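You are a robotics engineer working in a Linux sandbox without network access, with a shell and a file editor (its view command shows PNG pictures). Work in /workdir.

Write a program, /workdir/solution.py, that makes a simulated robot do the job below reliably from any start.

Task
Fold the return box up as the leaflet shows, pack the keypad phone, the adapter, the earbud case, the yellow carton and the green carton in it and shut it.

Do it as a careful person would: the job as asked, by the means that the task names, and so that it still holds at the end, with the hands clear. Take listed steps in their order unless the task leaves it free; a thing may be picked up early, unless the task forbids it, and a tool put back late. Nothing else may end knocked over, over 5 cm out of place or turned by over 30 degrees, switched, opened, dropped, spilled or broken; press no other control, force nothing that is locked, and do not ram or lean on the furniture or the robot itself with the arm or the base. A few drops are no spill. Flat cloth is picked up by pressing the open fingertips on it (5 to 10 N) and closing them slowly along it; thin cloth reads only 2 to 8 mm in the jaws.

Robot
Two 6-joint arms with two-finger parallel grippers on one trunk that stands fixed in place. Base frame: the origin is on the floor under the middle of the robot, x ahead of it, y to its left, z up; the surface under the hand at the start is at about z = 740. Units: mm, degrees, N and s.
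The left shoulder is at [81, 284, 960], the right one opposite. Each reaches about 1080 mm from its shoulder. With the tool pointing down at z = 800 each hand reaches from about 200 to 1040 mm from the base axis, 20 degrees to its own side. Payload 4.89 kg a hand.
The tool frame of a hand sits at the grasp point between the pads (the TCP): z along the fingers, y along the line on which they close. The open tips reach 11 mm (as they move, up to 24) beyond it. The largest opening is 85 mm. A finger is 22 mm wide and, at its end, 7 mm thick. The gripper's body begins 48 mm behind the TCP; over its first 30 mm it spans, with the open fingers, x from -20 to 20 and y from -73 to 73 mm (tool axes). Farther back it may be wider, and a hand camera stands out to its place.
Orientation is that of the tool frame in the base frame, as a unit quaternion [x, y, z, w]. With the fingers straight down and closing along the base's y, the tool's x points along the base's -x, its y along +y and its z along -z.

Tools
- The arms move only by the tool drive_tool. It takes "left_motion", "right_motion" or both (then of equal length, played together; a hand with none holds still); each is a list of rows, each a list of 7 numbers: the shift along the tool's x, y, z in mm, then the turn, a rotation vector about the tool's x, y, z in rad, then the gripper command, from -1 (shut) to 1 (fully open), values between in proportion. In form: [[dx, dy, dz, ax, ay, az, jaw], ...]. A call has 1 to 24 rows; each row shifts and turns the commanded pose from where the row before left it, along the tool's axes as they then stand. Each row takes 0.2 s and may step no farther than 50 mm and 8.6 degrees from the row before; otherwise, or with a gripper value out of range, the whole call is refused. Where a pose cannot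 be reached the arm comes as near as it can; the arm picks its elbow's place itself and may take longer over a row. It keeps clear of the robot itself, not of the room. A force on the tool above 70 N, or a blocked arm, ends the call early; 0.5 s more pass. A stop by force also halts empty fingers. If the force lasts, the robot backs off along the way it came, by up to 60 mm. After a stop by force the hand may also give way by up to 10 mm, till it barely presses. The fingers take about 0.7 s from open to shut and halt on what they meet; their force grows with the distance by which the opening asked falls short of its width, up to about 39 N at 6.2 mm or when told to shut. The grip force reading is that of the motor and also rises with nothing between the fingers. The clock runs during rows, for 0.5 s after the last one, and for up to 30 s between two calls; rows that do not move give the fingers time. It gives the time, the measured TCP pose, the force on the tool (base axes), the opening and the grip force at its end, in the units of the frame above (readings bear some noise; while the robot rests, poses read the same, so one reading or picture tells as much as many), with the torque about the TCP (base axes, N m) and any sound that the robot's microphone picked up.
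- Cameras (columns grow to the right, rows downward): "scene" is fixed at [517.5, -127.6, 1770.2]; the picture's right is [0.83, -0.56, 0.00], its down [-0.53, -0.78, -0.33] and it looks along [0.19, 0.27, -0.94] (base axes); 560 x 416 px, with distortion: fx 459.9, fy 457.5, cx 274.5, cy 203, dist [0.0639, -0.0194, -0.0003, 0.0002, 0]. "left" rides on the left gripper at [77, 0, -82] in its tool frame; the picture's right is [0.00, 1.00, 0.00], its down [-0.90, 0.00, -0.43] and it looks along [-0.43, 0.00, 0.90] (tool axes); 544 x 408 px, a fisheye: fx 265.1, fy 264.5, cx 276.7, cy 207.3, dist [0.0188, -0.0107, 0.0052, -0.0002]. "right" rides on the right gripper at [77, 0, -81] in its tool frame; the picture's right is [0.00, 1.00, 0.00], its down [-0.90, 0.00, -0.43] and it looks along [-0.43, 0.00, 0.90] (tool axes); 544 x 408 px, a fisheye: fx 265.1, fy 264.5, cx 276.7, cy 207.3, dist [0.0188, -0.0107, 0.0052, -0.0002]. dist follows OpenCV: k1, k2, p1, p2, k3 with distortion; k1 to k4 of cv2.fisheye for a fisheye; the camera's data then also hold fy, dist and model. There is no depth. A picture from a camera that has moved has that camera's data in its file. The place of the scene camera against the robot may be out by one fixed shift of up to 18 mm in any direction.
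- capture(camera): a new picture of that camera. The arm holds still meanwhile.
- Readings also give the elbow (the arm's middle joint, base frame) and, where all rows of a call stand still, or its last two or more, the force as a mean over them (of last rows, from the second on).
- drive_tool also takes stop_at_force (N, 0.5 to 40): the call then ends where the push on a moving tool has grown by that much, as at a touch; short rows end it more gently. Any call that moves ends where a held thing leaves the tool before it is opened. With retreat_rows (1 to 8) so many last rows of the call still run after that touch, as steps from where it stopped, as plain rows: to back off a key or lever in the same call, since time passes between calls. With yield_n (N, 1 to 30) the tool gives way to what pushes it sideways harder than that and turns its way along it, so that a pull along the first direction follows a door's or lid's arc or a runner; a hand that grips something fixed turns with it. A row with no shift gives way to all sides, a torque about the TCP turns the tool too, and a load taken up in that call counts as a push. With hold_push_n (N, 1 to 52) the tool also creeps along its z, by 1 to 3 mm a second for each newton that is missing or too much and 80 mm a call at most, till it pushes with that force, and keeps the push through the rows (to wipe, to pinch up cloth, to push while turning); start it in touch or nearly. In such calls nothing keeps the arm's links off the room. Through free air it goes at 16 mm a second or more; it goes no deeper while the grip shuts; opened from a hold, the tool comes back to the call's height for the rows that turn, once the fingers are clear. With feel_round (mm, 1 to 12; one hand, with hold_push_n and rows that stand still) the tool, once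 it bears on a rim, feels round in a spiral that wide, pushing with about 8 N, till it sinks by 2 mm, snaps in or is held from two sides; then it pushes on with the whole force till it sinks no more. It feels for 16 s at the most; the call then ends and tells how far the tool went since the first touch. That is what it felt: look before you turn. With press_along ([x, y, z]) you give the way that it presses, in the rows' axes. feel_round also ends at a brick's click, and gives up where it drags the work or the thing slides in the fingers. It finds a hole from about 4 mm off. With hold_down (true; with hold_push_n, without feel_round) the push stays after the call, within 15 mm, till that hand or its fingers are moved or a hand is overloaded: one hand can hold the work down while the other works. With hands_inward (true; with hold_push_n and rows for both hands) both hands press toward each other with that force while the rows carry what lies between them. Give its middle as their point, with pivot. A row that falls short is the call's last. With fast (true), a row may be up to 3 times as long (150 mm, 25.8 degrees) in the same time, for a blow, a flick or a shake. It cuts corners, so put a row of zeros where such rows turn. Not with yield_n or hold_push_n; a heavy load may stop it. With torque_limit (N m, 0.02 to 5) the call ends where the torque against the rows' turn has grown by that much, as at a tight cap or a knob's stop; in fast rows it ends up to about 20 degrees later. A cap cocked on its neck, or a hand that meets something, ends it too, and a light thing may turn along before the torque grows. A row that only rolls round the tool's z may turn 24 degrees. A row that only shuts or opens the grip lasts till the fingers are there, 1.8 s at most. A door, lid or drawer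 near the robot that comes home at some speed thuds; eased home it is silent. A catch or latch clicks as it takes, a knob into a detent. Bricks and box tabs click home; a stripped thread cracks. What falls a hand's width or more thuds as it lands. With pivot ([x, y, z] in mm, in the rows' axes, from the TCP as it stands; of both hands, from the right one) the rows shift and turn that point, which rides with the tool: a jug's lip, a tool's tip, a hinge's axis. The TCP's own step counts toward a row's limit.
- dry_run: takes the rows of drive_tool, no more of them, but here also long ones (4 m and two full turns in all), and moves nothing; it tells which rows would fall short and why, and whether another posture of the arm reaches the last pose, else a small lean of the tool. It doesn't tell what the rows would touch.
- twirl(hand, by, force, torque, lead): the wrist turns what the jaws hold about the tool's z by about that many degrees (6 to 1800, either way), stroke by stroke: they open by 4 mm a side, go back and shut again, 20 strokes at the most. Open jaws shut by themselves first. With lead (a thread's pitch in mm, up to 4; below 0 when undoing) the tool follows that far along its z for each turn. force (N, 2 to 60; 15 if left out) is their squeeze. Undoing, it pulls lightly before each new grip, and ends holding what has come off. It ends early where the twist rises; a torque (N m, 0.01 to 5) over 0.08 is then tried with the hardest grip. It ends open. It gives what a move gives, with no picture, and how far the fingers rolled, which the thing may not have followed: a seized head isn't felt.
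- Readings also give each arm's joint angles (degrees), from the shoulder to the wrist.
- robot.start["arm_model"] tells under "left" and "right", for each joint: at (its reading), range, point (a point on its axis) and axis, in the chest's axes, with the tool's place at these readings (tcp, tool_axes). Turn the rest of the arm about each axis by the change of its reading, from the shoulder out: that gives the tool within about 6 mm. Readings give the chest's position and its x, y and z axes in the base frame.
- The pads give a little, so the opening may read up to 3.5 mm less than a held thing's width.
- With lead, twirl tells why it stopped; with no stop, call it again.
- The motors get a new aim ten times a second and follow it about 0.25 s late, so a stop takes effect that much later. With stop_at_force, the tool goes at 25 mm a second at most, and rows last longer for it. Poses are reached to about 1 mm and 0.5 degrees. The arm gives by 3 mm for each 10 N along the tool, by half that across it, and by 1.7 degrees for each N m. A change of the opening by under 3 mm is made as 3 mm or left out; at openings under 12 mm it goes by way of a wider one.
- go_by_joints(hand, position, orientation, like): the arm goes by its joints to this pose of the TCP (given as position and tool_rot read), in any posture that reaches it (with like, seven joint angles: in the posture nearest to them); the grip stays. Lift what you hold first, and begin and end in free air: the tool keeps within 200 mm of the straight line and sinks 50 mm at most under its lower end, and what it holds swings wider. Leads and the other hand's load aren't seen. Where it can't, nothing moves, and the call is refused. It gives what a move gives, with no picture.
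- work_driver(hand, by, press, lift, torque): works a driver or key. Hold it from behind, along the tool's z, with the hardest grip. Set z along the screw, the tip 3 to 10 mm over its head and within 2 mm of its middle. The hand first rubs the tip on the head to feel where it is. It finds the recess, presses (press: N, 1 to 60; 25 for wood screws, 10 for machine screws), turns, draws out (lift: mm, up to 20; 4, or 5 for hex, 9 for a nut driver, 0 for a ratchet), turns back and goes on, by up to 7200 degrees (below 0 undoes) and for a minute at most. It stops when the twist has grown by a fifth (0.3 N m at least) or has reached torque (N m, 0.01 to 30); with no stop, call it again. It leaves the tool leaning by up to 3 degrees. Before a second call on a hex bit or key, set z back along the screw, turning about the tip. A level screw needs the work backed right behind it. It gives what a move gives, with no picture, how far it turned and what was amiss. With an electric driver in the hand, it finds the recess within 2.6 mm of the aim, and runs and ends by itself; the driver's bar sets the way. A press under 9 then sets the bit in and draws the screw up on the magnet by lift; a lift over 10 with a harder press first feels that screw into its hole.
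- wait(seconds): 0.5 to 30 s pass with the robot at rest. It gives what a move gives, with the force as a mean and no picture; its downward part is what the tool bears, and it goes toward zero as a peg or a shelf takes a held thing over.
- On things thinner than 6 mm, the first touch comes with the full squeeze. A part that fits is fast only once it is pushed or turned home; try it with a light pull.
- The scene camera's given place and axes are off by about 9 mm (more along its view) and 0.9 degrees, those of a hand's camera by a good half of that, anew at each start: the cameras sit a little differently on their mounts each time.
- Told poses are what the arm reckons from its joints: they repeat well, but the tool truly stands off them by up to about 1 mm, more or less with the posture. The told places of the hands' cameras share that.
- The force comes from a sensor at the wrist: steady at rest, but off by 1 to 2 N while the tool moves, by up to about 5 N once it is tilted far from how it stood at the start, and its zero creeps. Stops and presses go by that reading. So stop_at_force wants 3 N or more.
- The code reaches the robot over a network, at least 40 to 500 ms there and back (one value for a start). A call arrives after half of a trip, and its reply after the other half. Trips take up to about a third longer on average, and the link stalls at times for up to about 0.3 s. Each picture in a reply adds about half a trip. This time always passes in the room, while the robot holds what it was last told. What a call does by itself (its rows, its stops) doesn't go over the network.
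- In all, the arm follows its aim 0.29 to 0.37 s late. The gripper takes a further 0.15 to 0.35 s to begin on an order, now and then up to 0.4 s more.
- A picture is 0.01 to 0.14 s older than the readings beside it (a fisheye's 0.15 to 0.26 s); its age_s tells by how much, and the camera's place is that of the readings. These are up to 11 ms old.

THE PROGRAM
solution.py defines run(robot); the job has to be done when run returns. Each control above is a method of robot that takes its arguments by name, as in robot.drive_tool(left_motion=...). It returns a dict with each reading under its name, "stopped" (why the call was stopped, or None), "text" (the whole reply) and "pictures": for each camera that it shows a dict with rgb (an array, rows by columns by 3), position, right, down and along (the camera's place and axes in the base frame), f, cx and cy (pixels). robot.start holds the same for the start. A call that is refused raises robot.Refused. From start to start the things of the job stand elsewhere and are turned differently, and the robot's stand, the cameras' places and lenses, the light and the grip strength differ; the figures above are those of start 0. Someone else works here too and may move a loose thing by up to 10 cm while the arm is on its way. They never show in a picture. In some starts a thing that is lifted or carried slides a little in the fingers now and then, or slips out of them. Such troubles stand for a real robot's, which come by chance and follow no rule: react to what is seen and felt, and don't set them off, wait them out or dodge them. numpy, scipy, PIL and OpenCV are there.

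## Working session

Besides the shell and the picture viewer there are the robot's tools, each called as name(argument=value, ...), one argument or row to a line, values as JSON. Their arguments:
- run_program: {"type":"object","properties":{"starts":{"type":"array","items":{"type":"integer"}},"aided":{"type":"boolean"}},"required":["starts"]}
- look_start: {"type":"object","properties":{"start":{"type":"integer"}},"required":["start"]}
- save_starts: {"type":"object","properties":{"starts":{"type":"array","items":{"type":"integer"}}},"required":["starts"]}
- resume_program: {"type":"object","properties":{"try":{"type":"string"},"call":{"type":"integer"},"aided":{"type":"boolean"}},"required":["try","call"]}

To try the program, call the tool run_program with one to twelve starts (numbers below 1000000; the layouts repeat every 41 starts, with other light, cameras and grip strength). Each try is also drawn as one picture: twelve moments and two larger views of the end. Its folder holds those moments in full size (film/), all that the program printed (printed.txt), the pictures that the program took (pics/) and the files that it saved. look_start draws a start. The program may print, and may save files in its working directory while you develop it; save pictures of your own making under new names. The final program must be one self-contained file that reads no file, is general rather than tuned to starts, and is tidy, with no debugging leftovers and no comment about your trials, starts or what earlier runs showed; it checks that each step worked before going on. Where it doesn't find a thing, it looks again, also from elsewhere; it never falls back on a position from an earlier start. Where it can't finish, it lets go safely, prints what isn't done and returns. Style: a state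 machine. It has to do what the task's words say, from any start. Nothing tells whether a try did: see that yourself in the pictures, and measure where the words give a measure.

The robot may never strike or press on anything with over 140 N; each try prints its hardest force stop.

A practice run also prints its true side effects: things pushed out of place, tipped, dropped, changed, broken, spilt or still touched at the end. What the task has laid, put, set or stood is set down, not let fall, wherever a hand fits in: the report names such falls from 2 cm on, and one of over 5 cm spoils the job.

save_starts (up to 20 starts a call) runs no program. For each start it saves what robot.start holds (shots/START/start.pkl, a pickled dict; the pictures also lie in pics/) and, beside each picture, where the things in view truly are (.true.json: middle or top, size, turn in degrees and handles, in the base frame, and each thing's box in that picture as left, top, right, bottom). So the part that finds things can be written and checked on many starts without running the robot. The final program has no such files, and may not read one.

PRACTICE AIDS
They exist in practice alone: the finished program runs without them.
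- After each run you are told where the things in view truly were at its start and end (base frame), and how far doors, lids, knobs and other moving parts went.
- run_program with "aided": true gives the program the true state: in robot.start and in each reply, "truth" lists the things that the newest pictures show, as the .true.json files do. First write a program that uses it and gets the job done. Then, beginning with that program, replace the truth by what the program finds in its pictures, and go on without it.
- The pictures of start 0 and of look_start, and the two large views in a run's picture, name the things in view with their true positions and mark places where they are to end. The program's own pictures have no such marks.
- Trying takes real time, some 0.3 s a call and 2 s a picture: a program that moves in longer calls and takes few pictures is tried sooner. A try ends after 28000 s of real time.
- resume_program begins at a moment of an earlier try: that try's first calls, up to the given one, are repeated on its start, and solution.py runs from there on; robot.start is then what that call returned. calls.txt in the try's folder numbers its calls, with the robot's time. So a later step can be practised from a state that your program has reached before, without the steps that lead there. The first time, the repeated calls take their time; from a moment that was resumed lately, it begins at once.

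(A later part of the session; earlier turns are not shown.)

```bash
cd /workdir && ls && wc -l src/*.py && cat drop.py && cat build.py
```

```text
build.py
col.py
crops.py
drop.py
drop_t.py
e1.py
e2.py
ed.py
f.sh
geo.py
ib.py
last.sh
lib0.py
mont.py
mv.py
o41.py
ob.pkl
ob.py
old_survey.py
pics
prim.py
runs
shots
show.py
solution.py
src
src_053
st.py
start0
sum.sh
t1.py
tab.py
v
vi.py
vis0.py
vk.py
vm.py
vt.py
vt2.py
vt3.py
vt4.py
vt5.py
  272 src/a_base.py
  354 src/b_vision.py
  331 src/c_fold.py
  649 src/d_job.py
   78 src/z_dev.py
 1684 total

_carry=carry
def carry(arm,way,end):
    job=SPY[0].job; d=DROPS.get(arm.load.name[:3])
    if d and job.state=='pack' and (abs(job.box.to_local(end.place)[:2])<(120,60)).all():
        x,y,yaw=d.pop(0); w=arm.width
        for p in way: arm.travel(p._replace(opening=0))
        arm.travel(Pose(job.box.to_base((x,y,job.box.to_local(p.place)[2])),spin_about_z(yaw)*p.turn,0))
        n=arm.load; arm.load=None; arm.grip(min(w+8,85)); arm.grip(0); arm.load=n
        raise Trouble('FORCED DROP '+n.name)
    return _carry(arm,way,end)
DROPS=dict(key=[(66,20,6)],yel=[(-20,10,25)],gre=[(88,-21,0)],ada=[(45,-21,0)],ear=[(-115,-19,0)])
import sys,base64,glob
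a=sys.argv[1:]
s=''.join(open(f'src/{n}.py').read() for n in ('a_base','b_vision','c_fold','d_job'))
if 'final' not in a:
    ctx=[x for x in a if x.endswith('.pkl')]
    s+=open('src/z_dev.py').read()+f"\nSTOP={[x[5:] for x in a if x.startswith('stop=')]!r}\nLAST={[x[5:] for x in a if x.startswith('last=')]!r}\nHALT={'halt' in a}\nCTX={base64.b64encode(open(ctx[0],'rb').read()) if ctx else None!r}\n"
    for x in a:
        if x.endswith('.py'): s+=open(x).read()
open('solution.py','w').write(s); compile(s,'solution.py','exec')
```

```bash
cd /workdir && cat src/d_job.py
```

```text
# --------------------------------------------------------------------------------------------- the job

BLANK_MIDDLE = (0, 48)
WORK_ZONE = np.array([(135, -180), (200, -110), (200, 200), (135, 280),  # where the fingers work on the box
                      (-135, 280), (-200, 200), (-200, -110), (-135, -180)])
TRAY = np.array([(-124, -63), (124, -63), (124, 62), (-124, 62)])
ON_BOTTOM, ON_LID = (52, 10), (20, 160)  # where a hand holds the blank down
VIEWS = {ON_BOTTOM: (80, 10, 180, 0), ON_LID: (80, 60, 200, -14)}  # the other fingertips' X, Y, z and lean
OVER_TRAY = (0, 40, 200, 0)

# The right half of the box as blocks: from X, to X, from Y, to Y and height.
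FLAT_BLOCKS = ((0, 162, -110, 110, 4), (0, 150, -150, 246, 4))
OPEN_BLOCKS = ((119.5, 128, -63, 60, 43), (0, 124, -63, -51.5, 46), (82, 124, 55, 64, 43), (100, 126, 85, 195, 150),
               (0, 122, 62, 80, 22), (0, 122, 80, 105, 47), (0, 122, 105, 130, 72), (0, 122, 130, 195, 150))

STEER_SLANT = 52.0   # how far the line between the hands may turn from the base's y
GRIP_HEIGHT = 4.5    # of the fingertips over the foot of a gripped thing
CARRY_HEIGHT = 49.0  # of a thing's foot over the table as it passes over the walls

Grasp = namedtuple("Grasp", "arm axis pose hover")
Block = namedtuple("Block", "frame low high")


def hand_points(pose):
    """Points on the skin of a hand's fingers, body and camera."""
    half, tip = pose.opening / 2, tip_reach(pose.opening)
    parts = [patch((-11, 0, 11), (-half - wide, half + wide), (tip - back,))
             for back, wide in ((0, 0), (0, 8), (15, 11), (25, 16), (35, 22))]
    parts += [patch((-20, 20), range(-72, 73, 24), (-48,)), patch((55, 77, 100), (-25, 0, 25), (-62, -100))]
    return pose.place + pose.turn.apply(np.concatenate(parts, 1)[0])


def swept_by_hand(poses):
    """Points that the hand passes through on its way through these poses."""
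    return np.concatenate([hand_points(pose._replace(place=place)) for leg in zip(poses, poses[1:]) for pose in leg
                           for place in np.linspace(leg[0].place, leg[1].place, 12)])


def box_blocks(frame, halves, spare=0.0):
    return [Block(frame, (min(x0 * side, x1 * side) - spare, y0 - spare, -np.inf),
                  (max(x0 * side, x1 * side) + spare, y1 + spare, height))
            for x0, x1, y0, y1, height in halves for side in (-1, 1)]


def item_block(item):
    half = np.array(item.size[:2]) / 2 + 3
    return Block(item.frame, (*-half, -np.inf), (*half, item.size[2]))


def strikes(points, block):
    local = block.frame.to_local(points)
    return ((local > block.low) & (local < block.high)).all(1).any()


def cells_of(points):
    cells = np.round((points[:, :2] - GRID[0, 0]) / CELL).astype(int)
    return tuple(np.clip(cells, 0, np.array(GRID.shape[:2]) - 1).T)


class Job:
    """The state machine. Each state does one step, checks it and returns the name of the next state."""

    STEPS = {
        "survey": "finding the blank and the things",
        "regroup": "looking the table over again",
        "clear": "clearing room for the blank",
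        "steer": "sliding the blank in front of the robot",
        "sides": "folding up the sides",
        "ears": "folding in the ears",
        "front_wall": "rolling the front wall in",
        "flap": "creasing the lid's flap",
        "wings": "creasing the lid's wings",
        "back_wall": "raising the back wall",
        "pack": "packing the things",
        "shut": "shutting the lid",
    }
    WORK_ON_BLANK = ("steer", "sides", "ears", "front_wall", "flap", "wings", "back_wall")
    VISITS_ALLOWED = Counter(regroup=4, clear=30, steer=8, pack=30) + Counter(dict.fromkeys(STEPS, 5))

    def __init__(self, robot):
        self.rig = Rig(robot)
        self.left, self.right = self.rig.arms
        self.mounts = {arm.name: np.zeros(6) for arm in self.rig.arms}
        self.items = things_to_pack()
        self.rims = both(*FLAT_BLANK, "flat front wall", "flat back wall")  # those that show against the table
        self.done = set()  # the folds made so far
        self.box = self.goal = self.table = self.spot_held = None
        self.state, self.state_after_clearing = "survey", "steer"

    def run(self):
        visits = Counter()
        while self.state:
            visits[self.state] += 1
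            if visits[self.state] > self.VISITS_ALLOWED[self.state]:
                self.let_go()
                return self.report()
            try:
                self.state = self.step()
            except (Trouble, self.rig.robot.Refused) as trouble:
                print(f"Trouble in {self.STEPS[self.state]}: {trouble}")
                if not self.let_go():
                    return self.report()
                if self.state in self.WORK_ON_BLANK:
                    self.state, self.state_after_clearing = "regroup", "steer" if self.lies_flat() else self.state
        print("The box is folded, packed and shut.")

    def step(self):
        return getattr(self, self.state)()

    def report(self):
        steps = list(self.STEPS)
        first = self.state_after_clearing if self.state in ("regroup", "clear") else self.state
        print("Not done:", "; ".join(self.STEPS[state] for state in steps[steps.index(first):] if state != "regroup"))
        print("Not in the box:", ", ".join(item.name for item in self.items if not item.packed) or "nothing")

    def lies_flat(self):
        return both("side") <= self.rims

    # Hands

    def withdraw(self, *arms):
        """Lifts the hands and takes them out to their sides, unless they are there."""
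        rests = {arm: [Pose(np.array([560.0, -380 * arm.side, 980]), attitude(), 0)] for arm in arms}
        rests = {arm: path for arm, path in rests.items() if np.linalg.norm(arm.aim.place - path[0].place) > 5}
        for arm in rests:
            if arm.holding_down or arm.aim.place[2] < TABLE_Z + 100:
                arm.lift(max(TABLE_Z + 105 - arm.pose.place[2], 20))
            if arm.aim.place[2] < TABLE_Z + 180:
                x, y, _ = arm.aim.place
                arm.travel(arm.aim._replace(place=np.array([min(x, 850), y, TABLE_Z + 185])))
        if rests:
            self.rig.travel(rests)

    def let_go(self):
        """Sets down or frees whatever the hands have, and withdraws them; tells whether that worked."""
        for _ in range(3):
            try:
                self.rig.wait(1)
                for arm in sorted(self.rig.arms, key=lambda arm: arm.holding_down):
                    arm.take_aim_from_reading()
                    item, arm.load = arm.load, None
                    if item:
                        item.frame = Frame(*arm.aim.place[:2], TABLE_Z, item.frame.yaw)
                    if arm.aim.opening == 0 and arm.width > 1:
                        if item and arm.width > 14:
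                            arm.touch(shifted(arm.aim, UP * min(TABLE_Z + 22 - arm.aim.place[2], -1)))
                        arm.grip(min(arm.width + 12, FULL_OPENING))
                    self.withdraw(arm)
                return True
            except (Trouble, self.rig.robot.Refused) as trouble:
                print("Trouble in letting go:", trouble)
        return False

    # Eyes

    def look(self, *arms):
        self.rig.wait(0.5)
        return [Picture(self.rig.robot.capture(camera=arm.name)["pictures"][arm.name], self.mounts[arm.name])
                for arm in arms]

    def overviews(self):
        """Yields ever more pictures of the whole table, from ever other places."""
        pictures = []
        for views in (((620, 250, 1080, 0, 0), (760, 270, 1050, 0, -24)),
                      ((600, 330, 1020, 70, 0), (780, 330, 1000, 70, -10)),
                      ((520, 170, 1100, 0, -15), (700, 400, 1000, -40, -20))):
            for x, y, z, spin, lean in views:
                self.rig.travel({arm: [Pose(np.array([x, -y * arm.side, z], float),
                                            attitude(spin * arm.side, (lean, 0)), 0)] for arm in self.rig.arms})
                pictures += self.look(*self.rig.arms)
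            yield pictures

    def fit_box(self, pictures):
        """Brings the box's frame up to date; tells whether the pictures showed the box."""
        outline = box_outline(self.rims)
        for guess in (lambda: self.box, lambda: sweep_for_box(pictures, outline, self.box)):
            frame, seen = fit_outline(pictures, outline, guess())
            if pins_down(outline, seen) > 6 and share_bare(pictures, outline, frame) < 0.1:
                self.box = frame
                return True
        return False

    def viewpoint(self, arm, view):
        x, y, z, lean = view
        squared = Frame(*self.box.to_base(BLANK_MIDDLE), self.goal.yaw)
        return arm.within_reach(squared.finger((x * arm.side, y - BLANK_MIDDLE[1], z), 0, (0, lean)))

    def watch_box(self, arm, view):
        """Looks at the box from above with this hand, and returns the picture."""
        for farther in ((0, 0, 0, 0), (40, -30, 50, 0), (90, 10, 70, 0)):
            arm.travel(*self.way_over_lid(arm.aim, self.viewpoint(arm, np.add(view, farther))))
            pictures = self.look(arm)
            if self.fit_box(pictures):
                return pictures[0]
        if not any(other.holding_down for other in self.rig.arms):
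            self.withdraw(arm)
            if any(self.fit_box(pictures) for pictures in self.overviews()):
                raise Trouble("the box was moved")
        raise Trouble("the box can't be made out")

    def shows_table(self, picture, points, side=1):
        """Whether no card hides the table at or behind these points of the box's frame, so far as the table goes."""
        points = self.box.to_base(points[0] * [side, 1, 1])
        behind = picture.place + (points - picture.place) * (picture.place[2] - TABLE_Z) / (picture.place[2] - points[:, 2:])
        points = points[None, self.table[cells_of(behind - [6, 0, 0])]]
        return not points.size or picture.shows("table", points).mean() > 0.4 and picture.shows("card", points).mean() < 0.15

    def around(self, item, region):
        """The region without the other items, in whose dark parts a black item might be seen by mistake."""
        others = [other.footprint() for other in self.items if other is not item and other.frame]
        return region & ~on_map(*others, margin=12) if item.colour == "black" else region

    def find_item(self, item, pictures):
        """Looks for the item all over the table in these pictures; tells whether it is there."""
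        fits = [(*item.search(picture, self.around(item, self.table)), picture) for picture in pictures]
        fits = [(score - np.linalg.norm(picture.place - frame.origin) / 2500, frame)
                for frame, score, picture in fits if score > (0.62 if item.colour == "black" else 0.3)]
        if fits:
            item.frame = max(fits, key=lambda fit: fit[0])[1]
        return bool(fits)

    def find_items(self, items, pictures=()):
        missing = [item for item in items if not self.find_item(item, pictures)]
        if missing:
            self.withdraw(*self.rig.arms)
            for pictures in self.overviews():
                missing = [item for item in missing if not self.find_item(item, pictures)]
                if not missing:
                    return self.withdraw(*self.rig.arms)
            raise Trouble("not found: " + ", ".join(item.name for item in missing))

    def in_tray(self, item, margin=0.0):
        return "back wall" in self.done and (abs(self.box.to_local(item.frame.origin)[:2]) < TRAY[2] + margin).all()

    def inspect(self, item, picture):
        """Finds an item that was set or has fallen in the tray, and notes whether it lies in its berth."""
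        tray = on_map(self.box.to_base(TRAY))
        frame, score = item.search(picture, tray, TABLE_Z + CARD)
        if item.colour == "black" and score < 0.55 or item.packed and 0 < score < 0.5:
            return
        if not frame:
            item.packed = False
            return
        item.frame = frame
        across, along = self.box.to_local(frame.origin)[:2] - item.berth
        item.packed = abs(across) < 9 and abs(along) < 6 and abs(wrap(frame.yaw - self.box.yaw - item.berth_yaw, 180)) < 10
        beneath = on_map(*(other.footprint() for other in self.items if other.packed and other is not item))
        if not item.packed and beneath[cells_of(frame.origin[None])].all():
            item.frame = item.search(picture, tray, TABLE_Z + CARD + 17.5)[0] or frame

    # Picking and placing

    def blocks(self, item, spare=None):
        """All that stands about the item. With spare, the box as it will stand for packing, grown by so much."""
        blocks = [item_block(other) for other in self.items if other is not item]
        if self.lies_flat() and spare is None:
            return blocks + box_blocks(self.box, FLAT_BLOCKS)
        return blocks + box_blocks(self.goal if self.lies_flat() else self.box, OPEN_BLOCKS, spare or 0.0)

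    def is_free(self, points, blocks):
        """Whether these points keep off the blocks and off whatever stands at the back of the table."""
        unknown = (~self.table[cells_of(points)] & (points[:, 0] > self.goal.origin[0]) & (abs(points[:, 1]) < 470)
                   & (points[:, 2] < TABLE_Z + 150))
        return not unknown.any() and not any(strikes(points, block) for block in blocks)

    def plan_grasp(self, item, frame, spare=None):
        """The best way to take the item if it lay at frame, or None.

        With spare it is to be packed: the tool must then be upright, and close as the berth needs it.
        """
        blocks, options = self.blocks(item, spare), []
        tilts = (0, 10, -10, 18, -18, 26, -26, 32, -32) if spare is None else (0,)
        for arm, axis, flip, tilt, slack in product(self.rig.arms, (0, 1), (0, 180), tilts, (14, 9)):
            spin = wrap(frame.yaw + 90 * axis - 90 + flip)
            if item.size[axis] + 9 > FULL_OPENING or abs(spin) > 125 or spare is not None and axis != item.grip_axis:
                continue
            turn = attitude(spin, tilt * ray(spin))
            tips = frame.origin + UP * (GRIP_HEIGHT + 11 * abs(sin(tilt)))
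            pose = Pose(tips - turn.apply(UP * tip_reach(item.size[axis])), turn, min(item.size[axis] + slack, FULL_OPENING))
            hover = shifted(pose, turn.apply([-20, 0, -85]))
            reach = min(arm.reach_margin(pose), arm.reach_margin(hover))
            if reach > 14 + (spare or 0) / 2:
                cost = (3 * abs(tilt) + abs(spin) / 10 + max(0, arm.side * frame.origin[1]) + max(0, 40 - reach)
                        + 20 * (axis != item.grip_axis) - 10 * slack)
                options.append((cost, Grasp(arm, axis, pose, hover)))
        return next((grasp for _, grasp in sorted(options, key=lambda option: option[0])
                     if self.is_free(np.concatenate([hand_points(grasp.pose), hand_points(grasp.hover)]), blocks)), None)
< truncated lines 290-347 >
...dex(cost.argmin(), cost.shape)], TABLE_Z, item.frame.yaw))
            end = shifted(grasp.pose, spots[-1].origin - item.frame.origin)
            if self.is_free(hand_points(end), self.blocks(item)) and self.plan_grasp(item, spots[-1], spare=25):
                return spots[-1]
            cost[np.linalg.norm(GRID - spots[-1].origin[:2], axis=-1) < 20] = np.inf
        return spots[0]

    def park(self, item, grasp):
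        """Sets the gripped item down on the table, out of the box's way."""
        spot = self.parking_place(item, grasp)
        end = shifted(grasp.pose, spot.origin - item.frame.origin)
        height = 30 if self.lies_flat() else CARRY_HEIGHT + 8 * self.in_tray(item)
        raised = shifted(grasp.pose, UP * (TABLE_Z + height - item.frame.origin[2]))
        carry(grasp.arm, [raised, *self.way_round_box(item, raised, shifted(end, UP * height))], end)
        item.frame = spot
        release(grasp.arm)

    def stow(self, item, grasp):
        """Takes the gripped item in over a side wall and sets it down in its berth."""
        spins = (-90, 90) if item.berth_closing else (0,)
        turn = min((self.box.attitude(spin) for spin in spins),
                   key=lambda turn: abs(spin_and_lean(turn)[0] - spin_and_lean(grasp.pose.turn)[0]))
        height = grasp.pose.place[2] - item.frame.origin[2]
        side = np.sign(self.box.to_local(item.frame.origin)[0])
        raised = shifted(grasp.pose, UP * CARRY_HEIGHT)
        gate, over, end = (Pose(self.box.to_base((x, item.berth[1], height + z)), turn, 0) for x, z in (
            (215 * side, CARRY_HEIGHT), (item.berth[0], CARRY_HEIGHT), (item.berth[0], CARD)))
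        is_down = carry(grasp.arm, [raised, *self.way_round_box(item, raised, gate), over], end)
        item.frame = Frame(*self.box.to_base((*item.berth, CARD)), self.box.yaw + item.berth_yaw)
        if is_down:
            release(grasp.arm)
            item.packed = True
        else:
            print(f"The {item.name} came down on something, and is taken out again.")
            self.park(item, grasp._replace(pose=end))

    def plan_drag(self, item, shift):
        """An arm and its fingertips' pose on the item's top for drawing it by shift, or None."""
        top = Frame(*item.frame.origin + UP * item.size[2], self.goal.yaw)
        blocks = self.blocks(item)
        for (outward, back), arm in product(((0, 0), (20, 0), (0, -25), (25, -25)),
                                            sorted(self.rig.arms, key=lambda arm: arm.side * top.origin[1])):
            pose = top.finger((0, 0, 0), 0, (outward * arm.side, back), (np.sign(outward) * arm.side, np.sign(back)))
            way = [shifted(pose, UP * 60), pose, shifted(pose, shift)]
            if min(map(arm.reach_margin, way)) > 14 and self.is_free(swept_by_hand(way), blocks):
                return arm, pose
        return None

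    def drag(self, item):
        """Draws the item by its top to where the fingers can get round it; tells whether there is such a place."""
        rim = item.frame.to_base(np.column_stack([item.outline.points - 4 * item.outline.normals,
                                                  np.full(len(item.outline.points), 2.0)]))
        blocks = self.blocks(item)
        touching = [strikes(rim, block) for block in blocks]
        floor = UP * (TABLE_Z + CARD * self.in_tray(item) - item.frame.origin[2])
        for length, angle in product((25, 40, 60, 80, 110, 140), range(0, 360, 30)):
            shift = np.array([*length * ray(self.box.yaw + angle), 0])
            there = Frame(*item.frame.origin + shift + floor, item.frame.yaw)
            if (self.table[cells_of(rim + 1.3 * shift)].all() and self.is_free(rim + shift + floor, blocks)
                    and self.is_free(rim + shift / 2, [block for block, met in zip(blocks, touching) if not met])
                    and self.plan_grasp(item, there) and (plan := self.plan_drag(item, shift))):
                arm, pose = plan
                self.withdraw(self.rig.arm(-arm.side))
                arm.travel(*self.way_over_lid(arm.aim, shifted(pose, UP * 60)))
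                item.attempts = 0
                draw_along(arm, pose, shift)
                item.frame = there
                return True
        return False

    def fetch(self, item, to_pack):
        """Takes the item one step on: into the box if to_pack and it can be gripped for that, else to a better place."""
        if item.attempts < 4:
            for spare, put in ((0, self.stow), (None, self.park))[not to_pack:]:
                if self.plan_grasp(item, item.frame, spare):
                    grasp = self.pick(item, spare)
                    return grasp and put(item, grasp)
        if self.drag(item):
            return None
        item.attempts = 0
        if self.in_tray(item):
            print(f"The {item.name} can't be put straight, and stays where it lies in the box.")
            item.berth, item.berth_yaw = self.box.to_local(item.frame.origin)[:2], item.frame.yaw - self.box.yaw
            item.packed = True
            return None
        self.find_items([item])
        raise Trouble(f"there is no way to grip the {item.name}")

    # Steering the blank

    def course(self, turn):
        """The frames that the blank passes through: first to its goal, then round by turn about its middle."""
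        start, end = (frame.to_base(BLANK_MIDDLE) for frame in (self.box, self.goal))
        stations = [(middle, 0) for middle in np.linspace(start, end, 2 + int(np.linalg.norm(end - start) / 15))]
        stations += [(end, angle) for angle in np.linspace(0, turn, 2 + int(abs(turn) / 5))[1:]]
        return [Frame(*Frame(*middle, self.box.yaw + angle).to_base(np.negative(BLANK_MIDDLE)), self.box.yaw + angle)
                for middle, angle in stations]

    def keep_clear(self):
        """The cells that the blank and the fingers will pass over."""
        if not self.lies_flat():
            return on_map(self.box.to_base(WORK_ZONE))
        course = self.course(wrap(self.goal.yaw - self.box.yaw))
        return (on_map(*(frame.to_base(BLANK_SHAPE) for frame in course), margin=14)
                | on_map(*(frame.to_base(WORK_ZONE) for frame in (course[0], self.goal))))

    def in_way(self):
        keep_clear = self.keep_clear()
        return [item for item in self.items if (on_map(item.footprint()) & keep_clear).any()]

    def at_goal(self):
        across, along, _ = self.goal.to_local(self.box.origin)
        return abs(across) < 15 and -12 < along < 8 and abs(wrap(self.box.yaw - self.goal.yaw)) < 4

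    # Folding

    def hold_for(self, worker, spot):
        """Has the other hand hold the blank down at this spot, and the worker look at it."""
        holder = self.rig.arm(-worker.side)
        if not (holder.holding_down and self.spot_held == spot):
            if holder.holding_down:
                holder.lift(80)
            elif not worker.holding_down:
                self.withdraw(holder)
                self.watch_box(worker, VIEWS[spot])
                self.withdraw(worker)
            if worker.holding_down:
                worker.lift(80)
            worker.travel(self.viewpoint(worker, VIEWS[spot]))
            hold_flat(holder, self.box, spot)
            self.spot_held = spot
        held = self.box.to_base(spot)
        self.watch_box(worker, VIEWS[spot])
        if np.linalg.norm(self.box.to_base(spot) - held) > 15:
            raise Trouble("the blank was moved")

    def fold(self, name, worker, spot, crease, rims, gone):
        """Makes a fold unless it is made. It lifts these rims, and bares the table at or behind the points gone."""
        if (name, worker.side) not in self.done:
            self.hold_for(worker, spot)
            self.rims -= set(product(rims, [worker.side]))
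            crease(worker, self.box)
            if not self.shows_table(self.watch_box(worker, VIEWS[spot]), gone, worker.side):
                raise Trouble(f"the {worker.name} {name} didn't stay folded")
            self.done.add((name, worker.side))

    def hold_front_wall(self):
        self.withdraw(self.left)
        if self.right.holding_down:
            self.right.lift(100)
        self.watch_box(self.right, OVER_TRAY)
        self.right.travel(self.box.finger((110, 60, 200)))
        hold_front_wall(self.left, self.box)

    # States

    def survey(self):
        """Finds the blank, corrects the cameras by it, and maps the table and the things."""
        for overview in self.overviews():
            self.box, seen = search_blank(overview)
            if seen > 0.35:
                break
        else:
            raise Trouble("the blank isn't in view")
        x, y, _ = self.box.to_base(BLANK_MIDDLE)
        close = []
        for arm in self.rig.arms:
            self.withdraw(self.rig.arm(-arm.side))
            for out, height, spin in ((60, 260, 80), (20, 200, 0), (20, 280, -70)):
                arm.travel(Pose(np.array([min(x - 50, 710), y / 2 - out * arm.side, TABLE_Z + height]),
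                                attitude(spin * arm.side), 0))
                close += self.look(arm)
        self.withdraw(self.right)
        outline = box_outline(both(*FLAT_BLANK))
        self.box, seen = fit_outline(overview + close, outline, self.box, reaches=(14, 8, 4, 2, 2), calibrate=True)
        if seen.mean() < 0.5 or share_bare(close, outline, self.box) > 0.1:
            raise Trouble("the pictures of the blank don't agree")
        self.table, edge = table_top(overview, self.box.to_base(BLANK_SHAPE))
        behind = GRID[~self.table & (GRID[..., 0] > edge + 200) & (abs(GRID[..., 1]) < 160), 0].min(initial=np.inf)
        self.goal = Frame(max(edge + 75, min(max(edge + 95, 620), behind - 300)), 0, TABLE_Z, -90)
        self.find_items(self.items, overview + close)
        return "clear"

    def regroup(self):
        """After trouble with the blank: finds it and the things anew, since one of them may have been moved."""
        pictures = next((pictures for pictures in self.overviews() if self.fit_box(pictures)), None)
        if not pictures:
            raise Trouble("the box can't be made out")
        self.withdraw(*self.rig.arms)
        self.find_items(self.items, pictures)
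        return "clear"

    def clear(self):
        """Parks what lies in the blank's way, and what would be out of reach behind the raised lid."""
        items = self.in_way()
        if self.lies_flat():
            items += [item for item in self.items if not self.plan_grasp(item, item.frame, spare=15)]
        if not items:
            return self.state_after_clearing
        self.fetch(next((item for item in items if self.plan_grasp(item, item.frame)), items[0]), to_pack=False)
        return "clear"

    def steer(self):
        """Slides and turns the blank to where both hands reach all of it."""
        self.withdraw(self.left)
        picture = self.watch_box(self.right, OVER_TRAY)
        for item in self.items:
            self.find_item(item, [picture])
        if self.in_way():
            return "clear"
        if self.at_goal():
            return "sides"
        turn = wrap(self.goal.yaw - self.box.yaw)
        slants = {heading: wrap(heading - turn) for heading in range(0, 360, 90)}
        strokes = {heading: np.clip(turn, -STEER_SLANT - slant, STEER_SLANT - slant)
                   for heading, slant in slants.items() if abs(slant) <= STEER_SLANT}
        heading = max(strokes, key=lambda heading: abs(strokes[heading]))
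        course = self.course(strokes[heading])
        slide_blank(self.rig, course, heading)
        self.box = course[-1]
        return "steer"

    def sides(self):
        for arm in (self.right, self.left):
            self.fold("side", arm, ON_BOTTOM, crease_side, ("side", "front ear", "back ear"),
                      patch((140, 148, 156), range(-45, 46, 15)))
        return "ears"

    def ears(self):
        for arm, (name, end) in product((self.left, self.right), (("back ear", 1), ("front ear", -1))):
            self.fold(name, arm, ON_BOTTOM, lambda arm, box: crease_ear(arm, box, end), (),
                      patch(range(130, 143, 2), (67 * end, 70 * end), (15, 25)))
        return "front_wall"

    def front_wall(self):
        if self.rig.clicks < 2:
            self.hold_for(self.right, ON_BOTTOM)
            self.rims -= both("inner wall", "flat front wall")
            lift_front_wall(self.right, self.box)
            roll_front_wall(self.right, self.box)
            pinch_front_wall(self.right, self.left, self.box)
            if not self.left.holding_down:
                self.withdraw(self.left)
        for x in (55, 75, 20):
            if self.rig.clicks < 2:
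                seat_tabs(self.right, self.box, x)
        if self.rig.clicks < 2:
            raise Trouble("the tabs didn't click home")
        self.rims |= both("raised front", "raised side")
        self.watch_box(self.right, VIEWS[ON_BOTTOM])
        return "flap"

    def flap(self):
        self.hold_for(self.right, ON_LID)
        self.rims -= both("flap")
        crease_flap(self.right, self.box)
        return "wings"

    def wings(self):
        for arm in (self.right, self.left):
            self.fold("wing", arm, ON_LID, crease_wing, ("wing",), patch((136, 141, 146), range(150, 191, 10)))
        return "back_wall"

    def back_wall(self):
        self.hold_front_wall()
        self.rims -= both("flat back wall")
        raise_back_wall(self.right, self.box)
        self.withdraw(self.right)
        self.withdraw(self.left)
        if self.shows_table(self.watch_box(self.right, OVER_TRAY), patch((100, 105, 110), (140, 150, 160), (85,))):
            raise Trouble("the back wall didn't stay up")
        self.done.add("back wall")
        return "pack"

    def pack(self):
        """Looks into the box, then takes out what lies amiss there or packs the next item."""
        arm = min(self.rig.arms, key=lambda arm: np.linalg.norm(arm.aim.place - self.box.origin))
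        picture = self.watch_box(arm, OVER_TRAY)
        for item in self.items:
            if self.in_tray(item, margin=50):
                self.inspect(item, picture)
        loose = sorted((item for item in self.items if not item.packed),
                       key=lambda item: -item.frame.origin[2] * self.in_tray(item))
        if not loose:
            return "shut"
        self.fetch(loose[0], to_pack=not self.in_tray(loose[0]))
        return "pack"

    def shut(self):
        self.hold_front_wall()
        swing_lid(self.right, self.box)
        tuck_flap(self.left, self.right, self.box)
        self.withdraw(self.left)
        self.right.travel(self.box.finger((150, 40, 110), 0, (20, 0)))
        picture, = self.look(self.right)
        self.withdraw(self.right)
        if not self.shows_table(picture, patch((-117,), range(-45, -14, 5), (51, 53, 55))):
            raise Trouble("the lid doesn't stay down")
        return None


def run(robot):
    Job(robot).run()
```

```bash
cd /workdir && sed -n 288,350p src/d_job.py; cat src/z_dev.py; cat sum.sh f.sh
```

```text
        return next((grasp for _, grasp in sorted(options, key=lambda option: option[0])
                     if self.is_free(np.concatenate([hand_points(grasp.pose), hand_points(grasp.hover)]), blocks)), None)

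    def way_over_lid(self, start, end):
        """The poses that take an empty hand to end without its brushing the raised lid."""
        lid = Block(self.box, (-140, 60, -np.inf), (140, 210, 165))
        if both("flat back wall") <= self.rims or not strikes(swept_by_hand([start, end]), lid):
            return [end]
        return [*(shifted(pose, UP * max(0, TABLE_Z + 190 - pose.place[2])) for pose in (start, end)), end]

    def way_round_box(self, item, start, end):
        """The poses that take a loaded hand to end at one height, round the raised lid if that is in the way."""
        ways = [[end]]
        for out in (215, 260):
            x = out * np.sign(self.box.to_local(start.place)[0])
            ways.append([*(start._replace(place=self.box.to_base((x, *self.box.to_local(pose.place)[1:])))
                           for pose in (start, end)), end])
        lid = [block for block in self.blocks(item) if block.high[2] > 100]
        room = max(item.size) - 30
        return next((way for way in ways if not any(
            strikes(swept_by_hand([pose._replace(opening=room) for pose in (start, *way)]), block) for block in lid)), ways[0])

    def pick(self, item, spare=None):
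        """Looks at the item from close by and grips it. Returns the grasp, or None if it lies otherwise than thought."""
        grasp = self.plan_grasp(item, item.frame, spare)
        arm, expected = grasp.arm, item.frame
        item.attempts += 1
        self.withdraw(self.rig.arm(-arm.side))
        arm.travel(*self.way_over_lid(arm.aim, grasp.hover))
        picture, = self.look(arm)
        frame, score = item.search(picture, on_map(item.footprint(), margin=40), expected.origin[2])
        if score < (0.3 if self.in_tray(item) and item.colour != "black" else 0.45):
            if not self.in_tray(item):
                self.find_items([item], [picture])
            raise Trouble(f"the {item.name} isn't where it was")
        item.frame = frame
        grasp = self.plan_grasp(item, frame, spare)
        if (not grasp or grasp.arm is not arm or np.linalg.norm(frame.origin - expected.origin) > 15
                or np.degrees((grasp.pose.turn * arm.aim.turn.inv()).magnitude()) > 30):
            return None
        arm.travel(shifted(grasp.pose, grasp.pose.turn.apply(-UP * (45 if self.in_tray(item) else 26))))
        if arm.touch(grasp.pose, 5) and height_over(arm, grasp.pose) > 4:
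            raise Trouble(f"a finger met something on its way down to the {item.name}")
        arm.grip(0)
        if not -5.5 < arm.width - item.size[grasp.axis] < 2.5:
            raise Trouble(f"the {item.name} isn't squarely in the fingers")
        arm.load, item.attempts = item, 0
        return grasp

    def parking_place(self, item, grasp):
        """The nearest spot out of the box's way from which the item in this grasp can be packed later on."""
        radius = np.hypot(*item.size[:2]) / 2
        others = on_map(*(other.footprint() for other in self.items if other is not item))
        room = np.minimum(distance_to(~self.table | others) - 26, distance_to(self.keep_clear()) - 6) - radius
        cost = (np.linalg.norm(GRID - item.frame.origin[:2], axis=-1) + 50 * np.maximum(0, -room)
                + 20 * np.maximum(0, np.linalg.norm(GRID - grasp.arm.shoulder[:2], axis=-1) - 860)
                + 20 * np.maximum(0, grasp.arm.side * GRID[..., 1]))
        spots = []
        for _ in range(30):
            spots.append(Frame(*GRID[np.unravel_index(cost.argmin(), cost.shape)], TABLE_Z, item.frame.yaw))
            end = shifted(grasp.pose, spots[-1].origin - item.frame.origin)
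            if self.is_free(hand_points(end), self.blocks(item)) and self.plan_grasp(item, spots[-1], spare=25):
                return spots[-1]


# ---- dev harness
import pickle,sys,time,base64,traceback
np.set_printoptions(formatter={'float':lambda v:'%.1f'%v},linewidth=200)
class Spy:
    def __init__(s,r):
        s.r=r; s.start=r.start; s.Refused=r.Refused; s.n=s.m=0; s.T={}; s.old={}; s.job=None; s.f=open('log.txt','w'); s.clock=0; s.pics=[]; s.see(r.start)
    def out(s,*a): print(*a,file=s.f,flush=True)
    def see(s,r):
        new={}
        for t in r.get('truth') or []:
            n=t['name'].replace('return box ',''); s.T[n]=t
            if 'now' in t: new[''.join(w[0] for w in n.split()).upper()]=round(t['now'])
        ch=' '.join(f'{k}={v}' for k,v in sorted(new.items()) if abs(s.old.get(k,0)-v)>=2); s.old.update({k:v for k,v in new.items() if abs(s.old.get(k,0)-v)>=2})
        b=s.T.get('return box'); j=s.job
        if b and j and j.box and any(t['name']=='return box' for t in r.get('truth') or []):
            e=j.box.to_local(b['centre'])[:2]; y=wrap(b['yaw']-j.box.yaw)
            if abs(e).max()>1.7 or abs(y)>.9 or b['tilt']: ch+=' box%s%.1f'%(e,y)+(' tilt%d'%b['tilt'] if b['tilt'] else '')
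        return ch
    def __getattr__(s,name):
        def call(**kw):
            s.n+=1
            if name!='capture': s.m=s.n
            who=[f.name for f in traceback.extract_stack()[:-1] if f.name not in ('move','travel','wait','touch','<lambda>','<listcomp>','call','step','run','note','<genexpr>')][-1]
            r=getattr(s.r,name)(**kw); ch=s.see(r); o=''
            if name=='drive_tool':
                s.clock=r['clock']; F=s.job.box or Frame(0,0,0,0)
                for h in ('left','right'):
                    if h+'_motion' in kw:
                        o+=f" {h[0]}{F.to_local(r[h+'_position'])} F{F.turn.inv().apply(r[h+'_wrist_force'])} w{r[h+'_gripper_width']:.0f}"+(f" g{r[h+'_grip_force']:.0f}" if r[h+'_gripper_width']>2 and r[h+'_grip_force']>3 else '')
                o+=' '+' | '.join(l[:(14 if 'as was asked' in l else 200)] for l in r['text'].split('\n') if not l.startswith(('clock','left_','right_','chest','left joints','right joints','truth')))
            if name=='capture' and s.job.state=='pack':
                for t in r.get('truth') or []:
                    i=[i for i in s.job.items if i.name==t['name']]
                    if i and (abs(s.job.box.to_local(t['centre'])[:2])<(170,110)).all() and (t['tilt'] or np.linalg.norm(s.job.box.to_local(t['centre'])[:2]-i[0].berth)>4): ch+=f" T:{t['name'][:3]}{s.job.box.to_local(t['centre']).round().astype(int)}{wrap(t['yaw']-s.job.box.yaw,180):.0f}/{t['tilt']}"
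            if name=='capture':
                c=kw['camera']; o=c+str(len(s.pics))
                s.pics.append(dict(pic=dict(r['pictures'][c]),hand=c,truth=r.get('truth'),state=s.job.state,who=who,n=s.n,rims=set(s.job.rims),box=s.job.box and (*s.job.box.origin,s.job.box.yaw)))
            if name!='wait' or ch: s.out(f'{s.n} [{s.clock:.0f}] {who}',o,ch)
            return r
        return call
import builtins
SPY=[]
def print(*a,**k):
    if 'file' not in k and SPY and not a[0].startswith('Trouble in'): SPY[0].out('!!! said',*a)
    builtins.print(*a,**k)
class Dev(Job):
    def step(s):
        spy=s.rig.robot; fr=lambda f:f and (*f.origin,f.yaw)
        ctx=dict(after=s.state_after_clearing,spot=s.spot_held,n=spy.m,state=s.state,mounts=s.mounts,rims=s.rims,done=s.done,box=fr(s.box),goal=fr(s.goal),table=None if s.table is None else np.packbits(s.table),clicks=s.rig.clicks,
                 items=[(fr(i.frame),i.packed) for i in s.items],hold=[a.holding_down for a in s.rig.arms],opening=[a.aim.opening for a in s.rig.arms])
        pickle.dump(ctx,open(f'ctx_{spy.m}.pkl','wb'))
        spy.out(f'=== {s.state} after call {spy.m} [{spy.clock:.0f}]', 'box',s.box and np.array(fr(s.box)))
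        if s.state in ('pack','clear'): spy.out('   ',*[f'{i.name[:3]}{s.box.to_local(i.frame.origin).round().astype(int)}{wrap(i.frame.yaw-s.box.yaw,180):.0f}{"P"*i.packed}' for i in s.items])
        if s.state in STOP: return None
        try:
            r=super().step()
            if s.state in LAST: raise SystemExit
            return r
        except (Trouble,spy.Refused) as t:
            spy.out('!!!',t)
            if HALT: raise SystemExit
            raise
def run(robot):
    spy=Spy(robot); job=Dev(spy); spy.job=job; SPY[:]=[spy]
    if CTX:
        c=pickle.loads(base64.b64decode(CTX)); fr=lambda f:f and Frame(*f)
        spy.n=spy.m=c.get('n',0); job.spot_held=c.get('spot'); job.state=c['state']; job.state_after_clearing=c.get('after','steer'); job.mounts=c['mounts']; job.rims=both(*c['rims']) if isinstance(min(c['rims']),str) else c['rims']; job.done=c['done']; job.box=fr(c['box']); job.goal=fr(c['goal']); job.rig.clicks=c['clicks']
        job.table=np.unpackbits(c['table'])[:GRID[...,0].size].reshape(GRID.shape[:2])>0
        for i,(f,p) in zip(job.items,c['items']): i.frame=fr(f); i.packed=p
        for a,h,o in zip(job.rig.arms,c['hold'],c['opening']): a.holding_down=h; a.aim=a.aim._replace(opening=o)
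    try: job.run()
    except SystemExit: pass
    except Exception: spy.out('!!! CRASH',traceback.format_exc()); raise
    finally:
        pickle.dump(dict(pics=spy.pics,mounts=job.mounts),open('pics.pkl','wb'))
        spy.out('END',spy.clock,' '.join(f'{k}={v}' for k,v in sorted(spy.old.items())))
for d in /workdir/runs/$1*; do echo "$(basename $d): $(grep -E '^END' $d/log.txt)"; grep -B1 '!!!' $d/log.txt | grep -v '^--' | sed 's/: the force on the tool passed.*//; s/stops so far: [0-9]*, the hardest at [0-9]* N//; s/; the commanded pose.*one//' | cut -c1-170 | head -${2:-6}; done
f () 
{ 
    sed 's/: the force on the tool passed.*//; s/stops so far: [0-9]*, the hardest at [0-9]* N//' | cut -c1-${1:-200}
}
```

```bash
cd /workdir && cat src/a_base.py
```

```text
"""Folds the return box, packs five things in it and shuts it.

Units are mm, degrees, N and s. Places on the box are given in the box frame: the origin lies on the
table under the middle of the bottom, X runs to the right and Y from the front wall toward the lid.
"""
import re
from collections import Counter, namedtuple
from itertools import product

import cv2
import numpy as np
from scipy.optimize import least_squares
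from scipy.spatial.transform import Rotation

UP = np.array([0.0, 0.0, 1.0])
FINGER_TIP = 24.0          # reach of the shut fingertips beyond the TCP
FINGER_HALF = (11.0, 7.0)  # half size of the shut fingertips along the tool's x and y
FULL_OPENING = 85.0
SIDE_STIFFNESS = 2.7       # N for each mm that the hand gives across the tool
AXIAL_STIFFNESS = 2.0      # the same along the tool

Pose = namedtuple("Pose", "place turn opening")


class Trouble(Exception):
    """A step that did not work."""


def sin(angle):
    return np.sin(np.radians(angle))


def cos(angle):
    return np.cos(np.radians(angle))


def ray(angle):
    return np.stack([cos(angle), sin(angle)], -1)


def wrap(angle, period=360.0):
    return (angle + period / 2) % period - period / 2


def spin_about_z(angle):
    return Rotation.from_rotvec(UP * angle, degrees=True)


TOOL_DOWN = Rotation.from_quat([0, 1, 0, 0])


def attitude(spin=0.0, lean=(0.0, 0.0)):
    """The tool pointing down, its camera spun from the robot's side, its wrist leaning toward (x, y)."""
    return Rotation.from_rotvec([-lean[1], lean[0], 0], degrees=True) * spin_about_z(spin) * TOOL_DOWN


def spin_and_lean(turn):
    """The inverse of attitude, as one array."""
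    back = -turn.apply(UP)
    lean = back[:2] / max(np.hypot(*back[:2]), 1e-9) * np.degrees(np.arccos(np.clip(back[2], -1, 1)))
    return np.array([(turn * attitude(0, lean).inv()).as_rotvec(degrees=True) @ back, *lean])


def tip_reach(opening):
    """How far the fingertips stand beyond the TCP: they swing back as they open."""
    return FINGER_TIP - 0.96 * (56.95 - np.sqrt(57.15 ** 2 - (opening / 2 - 4.9) ** 2))


class Frame:
    """A place and a heading on the table."""

    def __init__(self, x, y, z, yaw):
        self.origin = np.array([x, y, z], float)
        self.yaw = float(yaw)
        self.turn = spin_about_z(yaw)

    def to_base(self, points):
        points = np.asarray(points, float)
        if points.shape[-1] == 2:
            points = np.concatenate([points, 0 * points[..., :1]], -1)
        return points @ self.turn.as_matrix().T + self.origin

    def to_local(self, points):
        return (np.asarray(points, float) - self.origin) @ self.turn.as_matrix()

    def attitude(self, spin=0.0, lean=(0.0, 0.0)):
        """As attitude(), with the camera starting on this frame's -Y side."""
        return self.turn * attitude(spin + 90, lean)

    def finger(self, point, spin=0.0, lean=(0.0, 0.0), rim=(0, 0)):
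        """The pose that puts the shut fingertips at point: their middle, or their rim toward (X, Y)."""
        turn = self.attitude(spin, lean)
        toward = turn.inv().apply(self.turn.apply([rim[0], rim[1], 0]))[:2]
        tip = np.where(np.abs(toward) > 0.5, np.sign(toward), 0) * FINGER_HALF
        return Pose(self.to_base(point) - turn.apply([*tip, FINGER_TIP]), turn, 0.0)

    def jaws(self, x, front, rear, side):
        """The pose that puts the two fingertips at front and rear, both (Y, z), with the camera on side."""
        front, rear = np.array(front, float), np.array(rear, float)
        across = rear - front
        opening = np.hypot(*across)
        turn = self.attitude(90 * side, (0, -np.degrees(np.arctan2(across[1], across[0]))))
        middle = self.to_base([x, *(front + rear) / 2])
        return Pose(middle - turn.apply(UP * tip_reach(opening)), turn, opening)


def shifted(pose, shift):
    return pose._replace(place=pose.place + np.asarray(shift, float))


class Arm:
    """One arm: its readings, and the pose that it was last told to take."""

    def __init__(self, rig, name, side):
        self.rig, self.name, self.side = rig, name, side
        self.shoulder = np.array([60.0, -420 * side, 1020])  # the point about which the stretched arm swings
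        self.aim = self.pose._replace(opening=FULL_OPENING if self.width > 80 else self.width * (self.width > 2))
        self.holding_down = False
        self.load = None  # the item that is being carried

    @property
    def pose(self):
        reading = self.rig.reading
        return Pose(np.array(reading[self.name + "_position"], float),
                    Rotation.from_quat(reading[self.name + "_tool_rot"]), self.width)

    @property
    def width(self):
        return float(self.rig.reading[self.name + "_gripper_width"])

    @property
    def force(self):
        return np.array(self.rig.reading[self.name + "_wrist_force"], float)

    def take_aim_from_reading(self):
        self.aim = self.pose._replace(opening=self.aim.opening)

    def reach_margin(self, pose):
        """How far short of full stretch the arm stays at this pose."""
        return 925 - np.linalg.norm(pose.place - pose.turn.apply(UP * 250) - self.shoulder)

    def within_reach(self, pose):
        """The pose, drawn in toward the shoulder as far as need be."""
        inward = (self.shoulder - pose.place) * [1, 1, 0]
        return shifted(pose, inward / np.linalg.norm(inward) * max(0, 15 - self.reach_margin(pose)))

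    def move(self, *poses, **options):
        return self.rig.move({self: list(poses)}, **options)

    def travel(self, *poses):
        self.rig.travel({self: list(poses)})

    def grip(self, opening):
        self.move(self.aim._replace(opening=opening))

    def lift(self, height, shift=(0, 0, 0)):
        """Goes straight up off whatever the hand presses on, then by shift."""
        self.take_aim_from_reading()
        top = shifted(self.aim, UP * height)
        self.holding_down = False
        self.move(top)
        self.take_aim_from_reading()
        if np.any(shift) or top.place[2] - self.aim.place[2] > 30:
            self.travel(shifted(top, shift))

    def touch(self, pose, force=4):
        """Moves toward pose till the hand meets something; tells whether it did."""
        return self.move(pose, stop_at_force=force)

    def hold_down(self, force):
        down = self.aim.turn.inv().apply(-UP)
        self.move(self.aim, dwell=6, hold_push_n=force, hold_down=True, press_along=[float(v) for v in down])
        self.holding_down = True


class Rig:
    """The robot: turns poses into rows for drive_tool and keeps the newest reading."""

    def __init__(self, robot):
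        self.robot = robot
        self.reading = robot.start
        self.clicks = 0
        self.left, self.right = Arm(self, "left", -1), Arm(self, "right", 1)
        self.arms = (self.left, self.right)

    def arm(self, side):
        return self.right if side > 0 else self.left

    def note(self, reply):
        self.reading = reply
        self.clicks += sum(line.count("click") for line in reply["text"].split("\n") if line.startswith("heard"))
        return reply

    def wait(self, seconds):
        self.note(self.robot.wait(seconds=seconds))

    @staticmethod
    def row(start, end):
        return [float(value) for value in (*start.turn.inv().apply(end.place - start.place),
                                           *(start.turn.inv() * end.turn).as_rotvec(),
                                           np.clip(2 * end.opening / FULL_OPENING - 1, -1, 1))]

    @staticmethod
    def stations(paths, step):
        """For each arm, the poses at which its rows end."""
        stations = {arm: [] for arm in paths}
        for k in range(len(next(iter(paths.values())))):
            legs = {arm: (path[k - 1] if k else arm.aim, path[k]) for arm, path in paths.items()}
            spins = {arm: (a.turn.inv() * b.turn).as_rotvec() for arm, (a, b) in legs.items()}
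            count = max(*(np.linalg.norm(b.place - a.place) / step for a, b in legs.values()),
                        *(np.degrees(np.linalg.norm(spin)) / 8.4 for spin in spins.values()), 1)
            for arm, (a, b) in legs.items():
                stations[arm] += [Pose(a.place + part * (b.place - a.place),
                                       a.turn * Rotation.from_rotvec(part * spins[arm]), b.opening)
                                  for part in np.linspace(0, 1, int(np.ceil(count - 1e-6)) + 1)[1:]]
        return stations

    def move(self, paths, step=48.0, dwell=0, **options):
        """Moves the arms together through their poses; tells whether a touch ended the move."""
        ahead = {arm: [*path, *path[-1:] * dwell] for arm, path in paths.items()}
        while all(ahead.values()):
            ahead = self.stations(ahead, step)
            motions = {arm.name + "_motion": [self.row(*leg) for leg in zip([arm.aim, *path], path[:24])]
                       for arm, path in ahead.items()}
            reply = self.note(self.robot.drive_tool(**motions, **options))
            stopped, short = reply["stopped"] or "", "out of reach" in reply["text"]
            row = re.search(r"row (\d+)", stopped)
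            for arm, path in ahead.items():
                done = min(int(row[1]) if row else 24, len(path))
                line = path[done - 1].place - arm.aim.place
                if "on the row's line" in stopped and len(paths[arm]) == 1 and line @ line > 0.01:
                    part = (arm.pose.place - arm.aim.place) @ line / (line @ line)
                    arm.aim = path[done - 1]._replace(place=arm.aim.place + part * line)
                else:
                    arm.aim = path[done - 1]
                    if stopped or short or "hold_push_n" in options:
                        arm.take_aim_from_reading()
                ahead[arm] = path[done:]
            if short:
                raise Trouble("a pose is out of reach")
            if "left the tool" in stopped:
                for arm in paths:
                    if arm.load:
                        raise Trouble(f"the {arm.load.name} slipped out of the fingers")
            elif stopped:
                if "stop_at_force" not in options:
                    raise Trouble("the arm was stopped: " + stopped)
                return True
        return False

    def travel(self, paths):
        """Moves through free air, the wrists spinning the way that keeps them off their ends."""
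        fine = {arm: [] for arm in paths}
        for k in range(len(next(iter(paths.values())))):
            legs = {arm: (path[k - 1] if k else arm.aim, path[k]) for arm, path in paths.items()}
            angles = {arm: (spin_and_lean(a.turn), spin_and_lean(b.turn)) for arm, (a, b) in legs.items()}
            count = max(*(np.linalg.norm(b.place - a.place) / 47 for a, b in legs.values()),
                        *(np.linalg.norm(b - a) / 8 for a, b in angles.values()), 1)
            for part in np.linspace(0, 1, int(np.ceil(count)) + 1)[1:]:
                for arm, (a, b) in legs.items():
                    spin, *lean = angles[arm][0] + part * (angles[arm][1] - angles[arm][0])
                    fine[arm].append(Pose(a.place + part * (b.place - a.place), attitude(spin, lean), b.opening))
        self.move(fine)
        for arm in paths:
            miss = arm.pose.place - arm.aim.place
            twist = (arm.pose.turn * arm.aim.turn.inv()).as_rotvec()
            if np.linalg.norm(miss) > 1.5 or np.degrees(np.linalg.norm(twist)) > 0.7:
                arm.take_aim_from_reading()
            else:
                arm.aim = Pose(arm.aim.place + miss / 2, Rotation.from_rotvec(twist / 2) * arm.aim.turn,
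                               arm.aim.opening)
```

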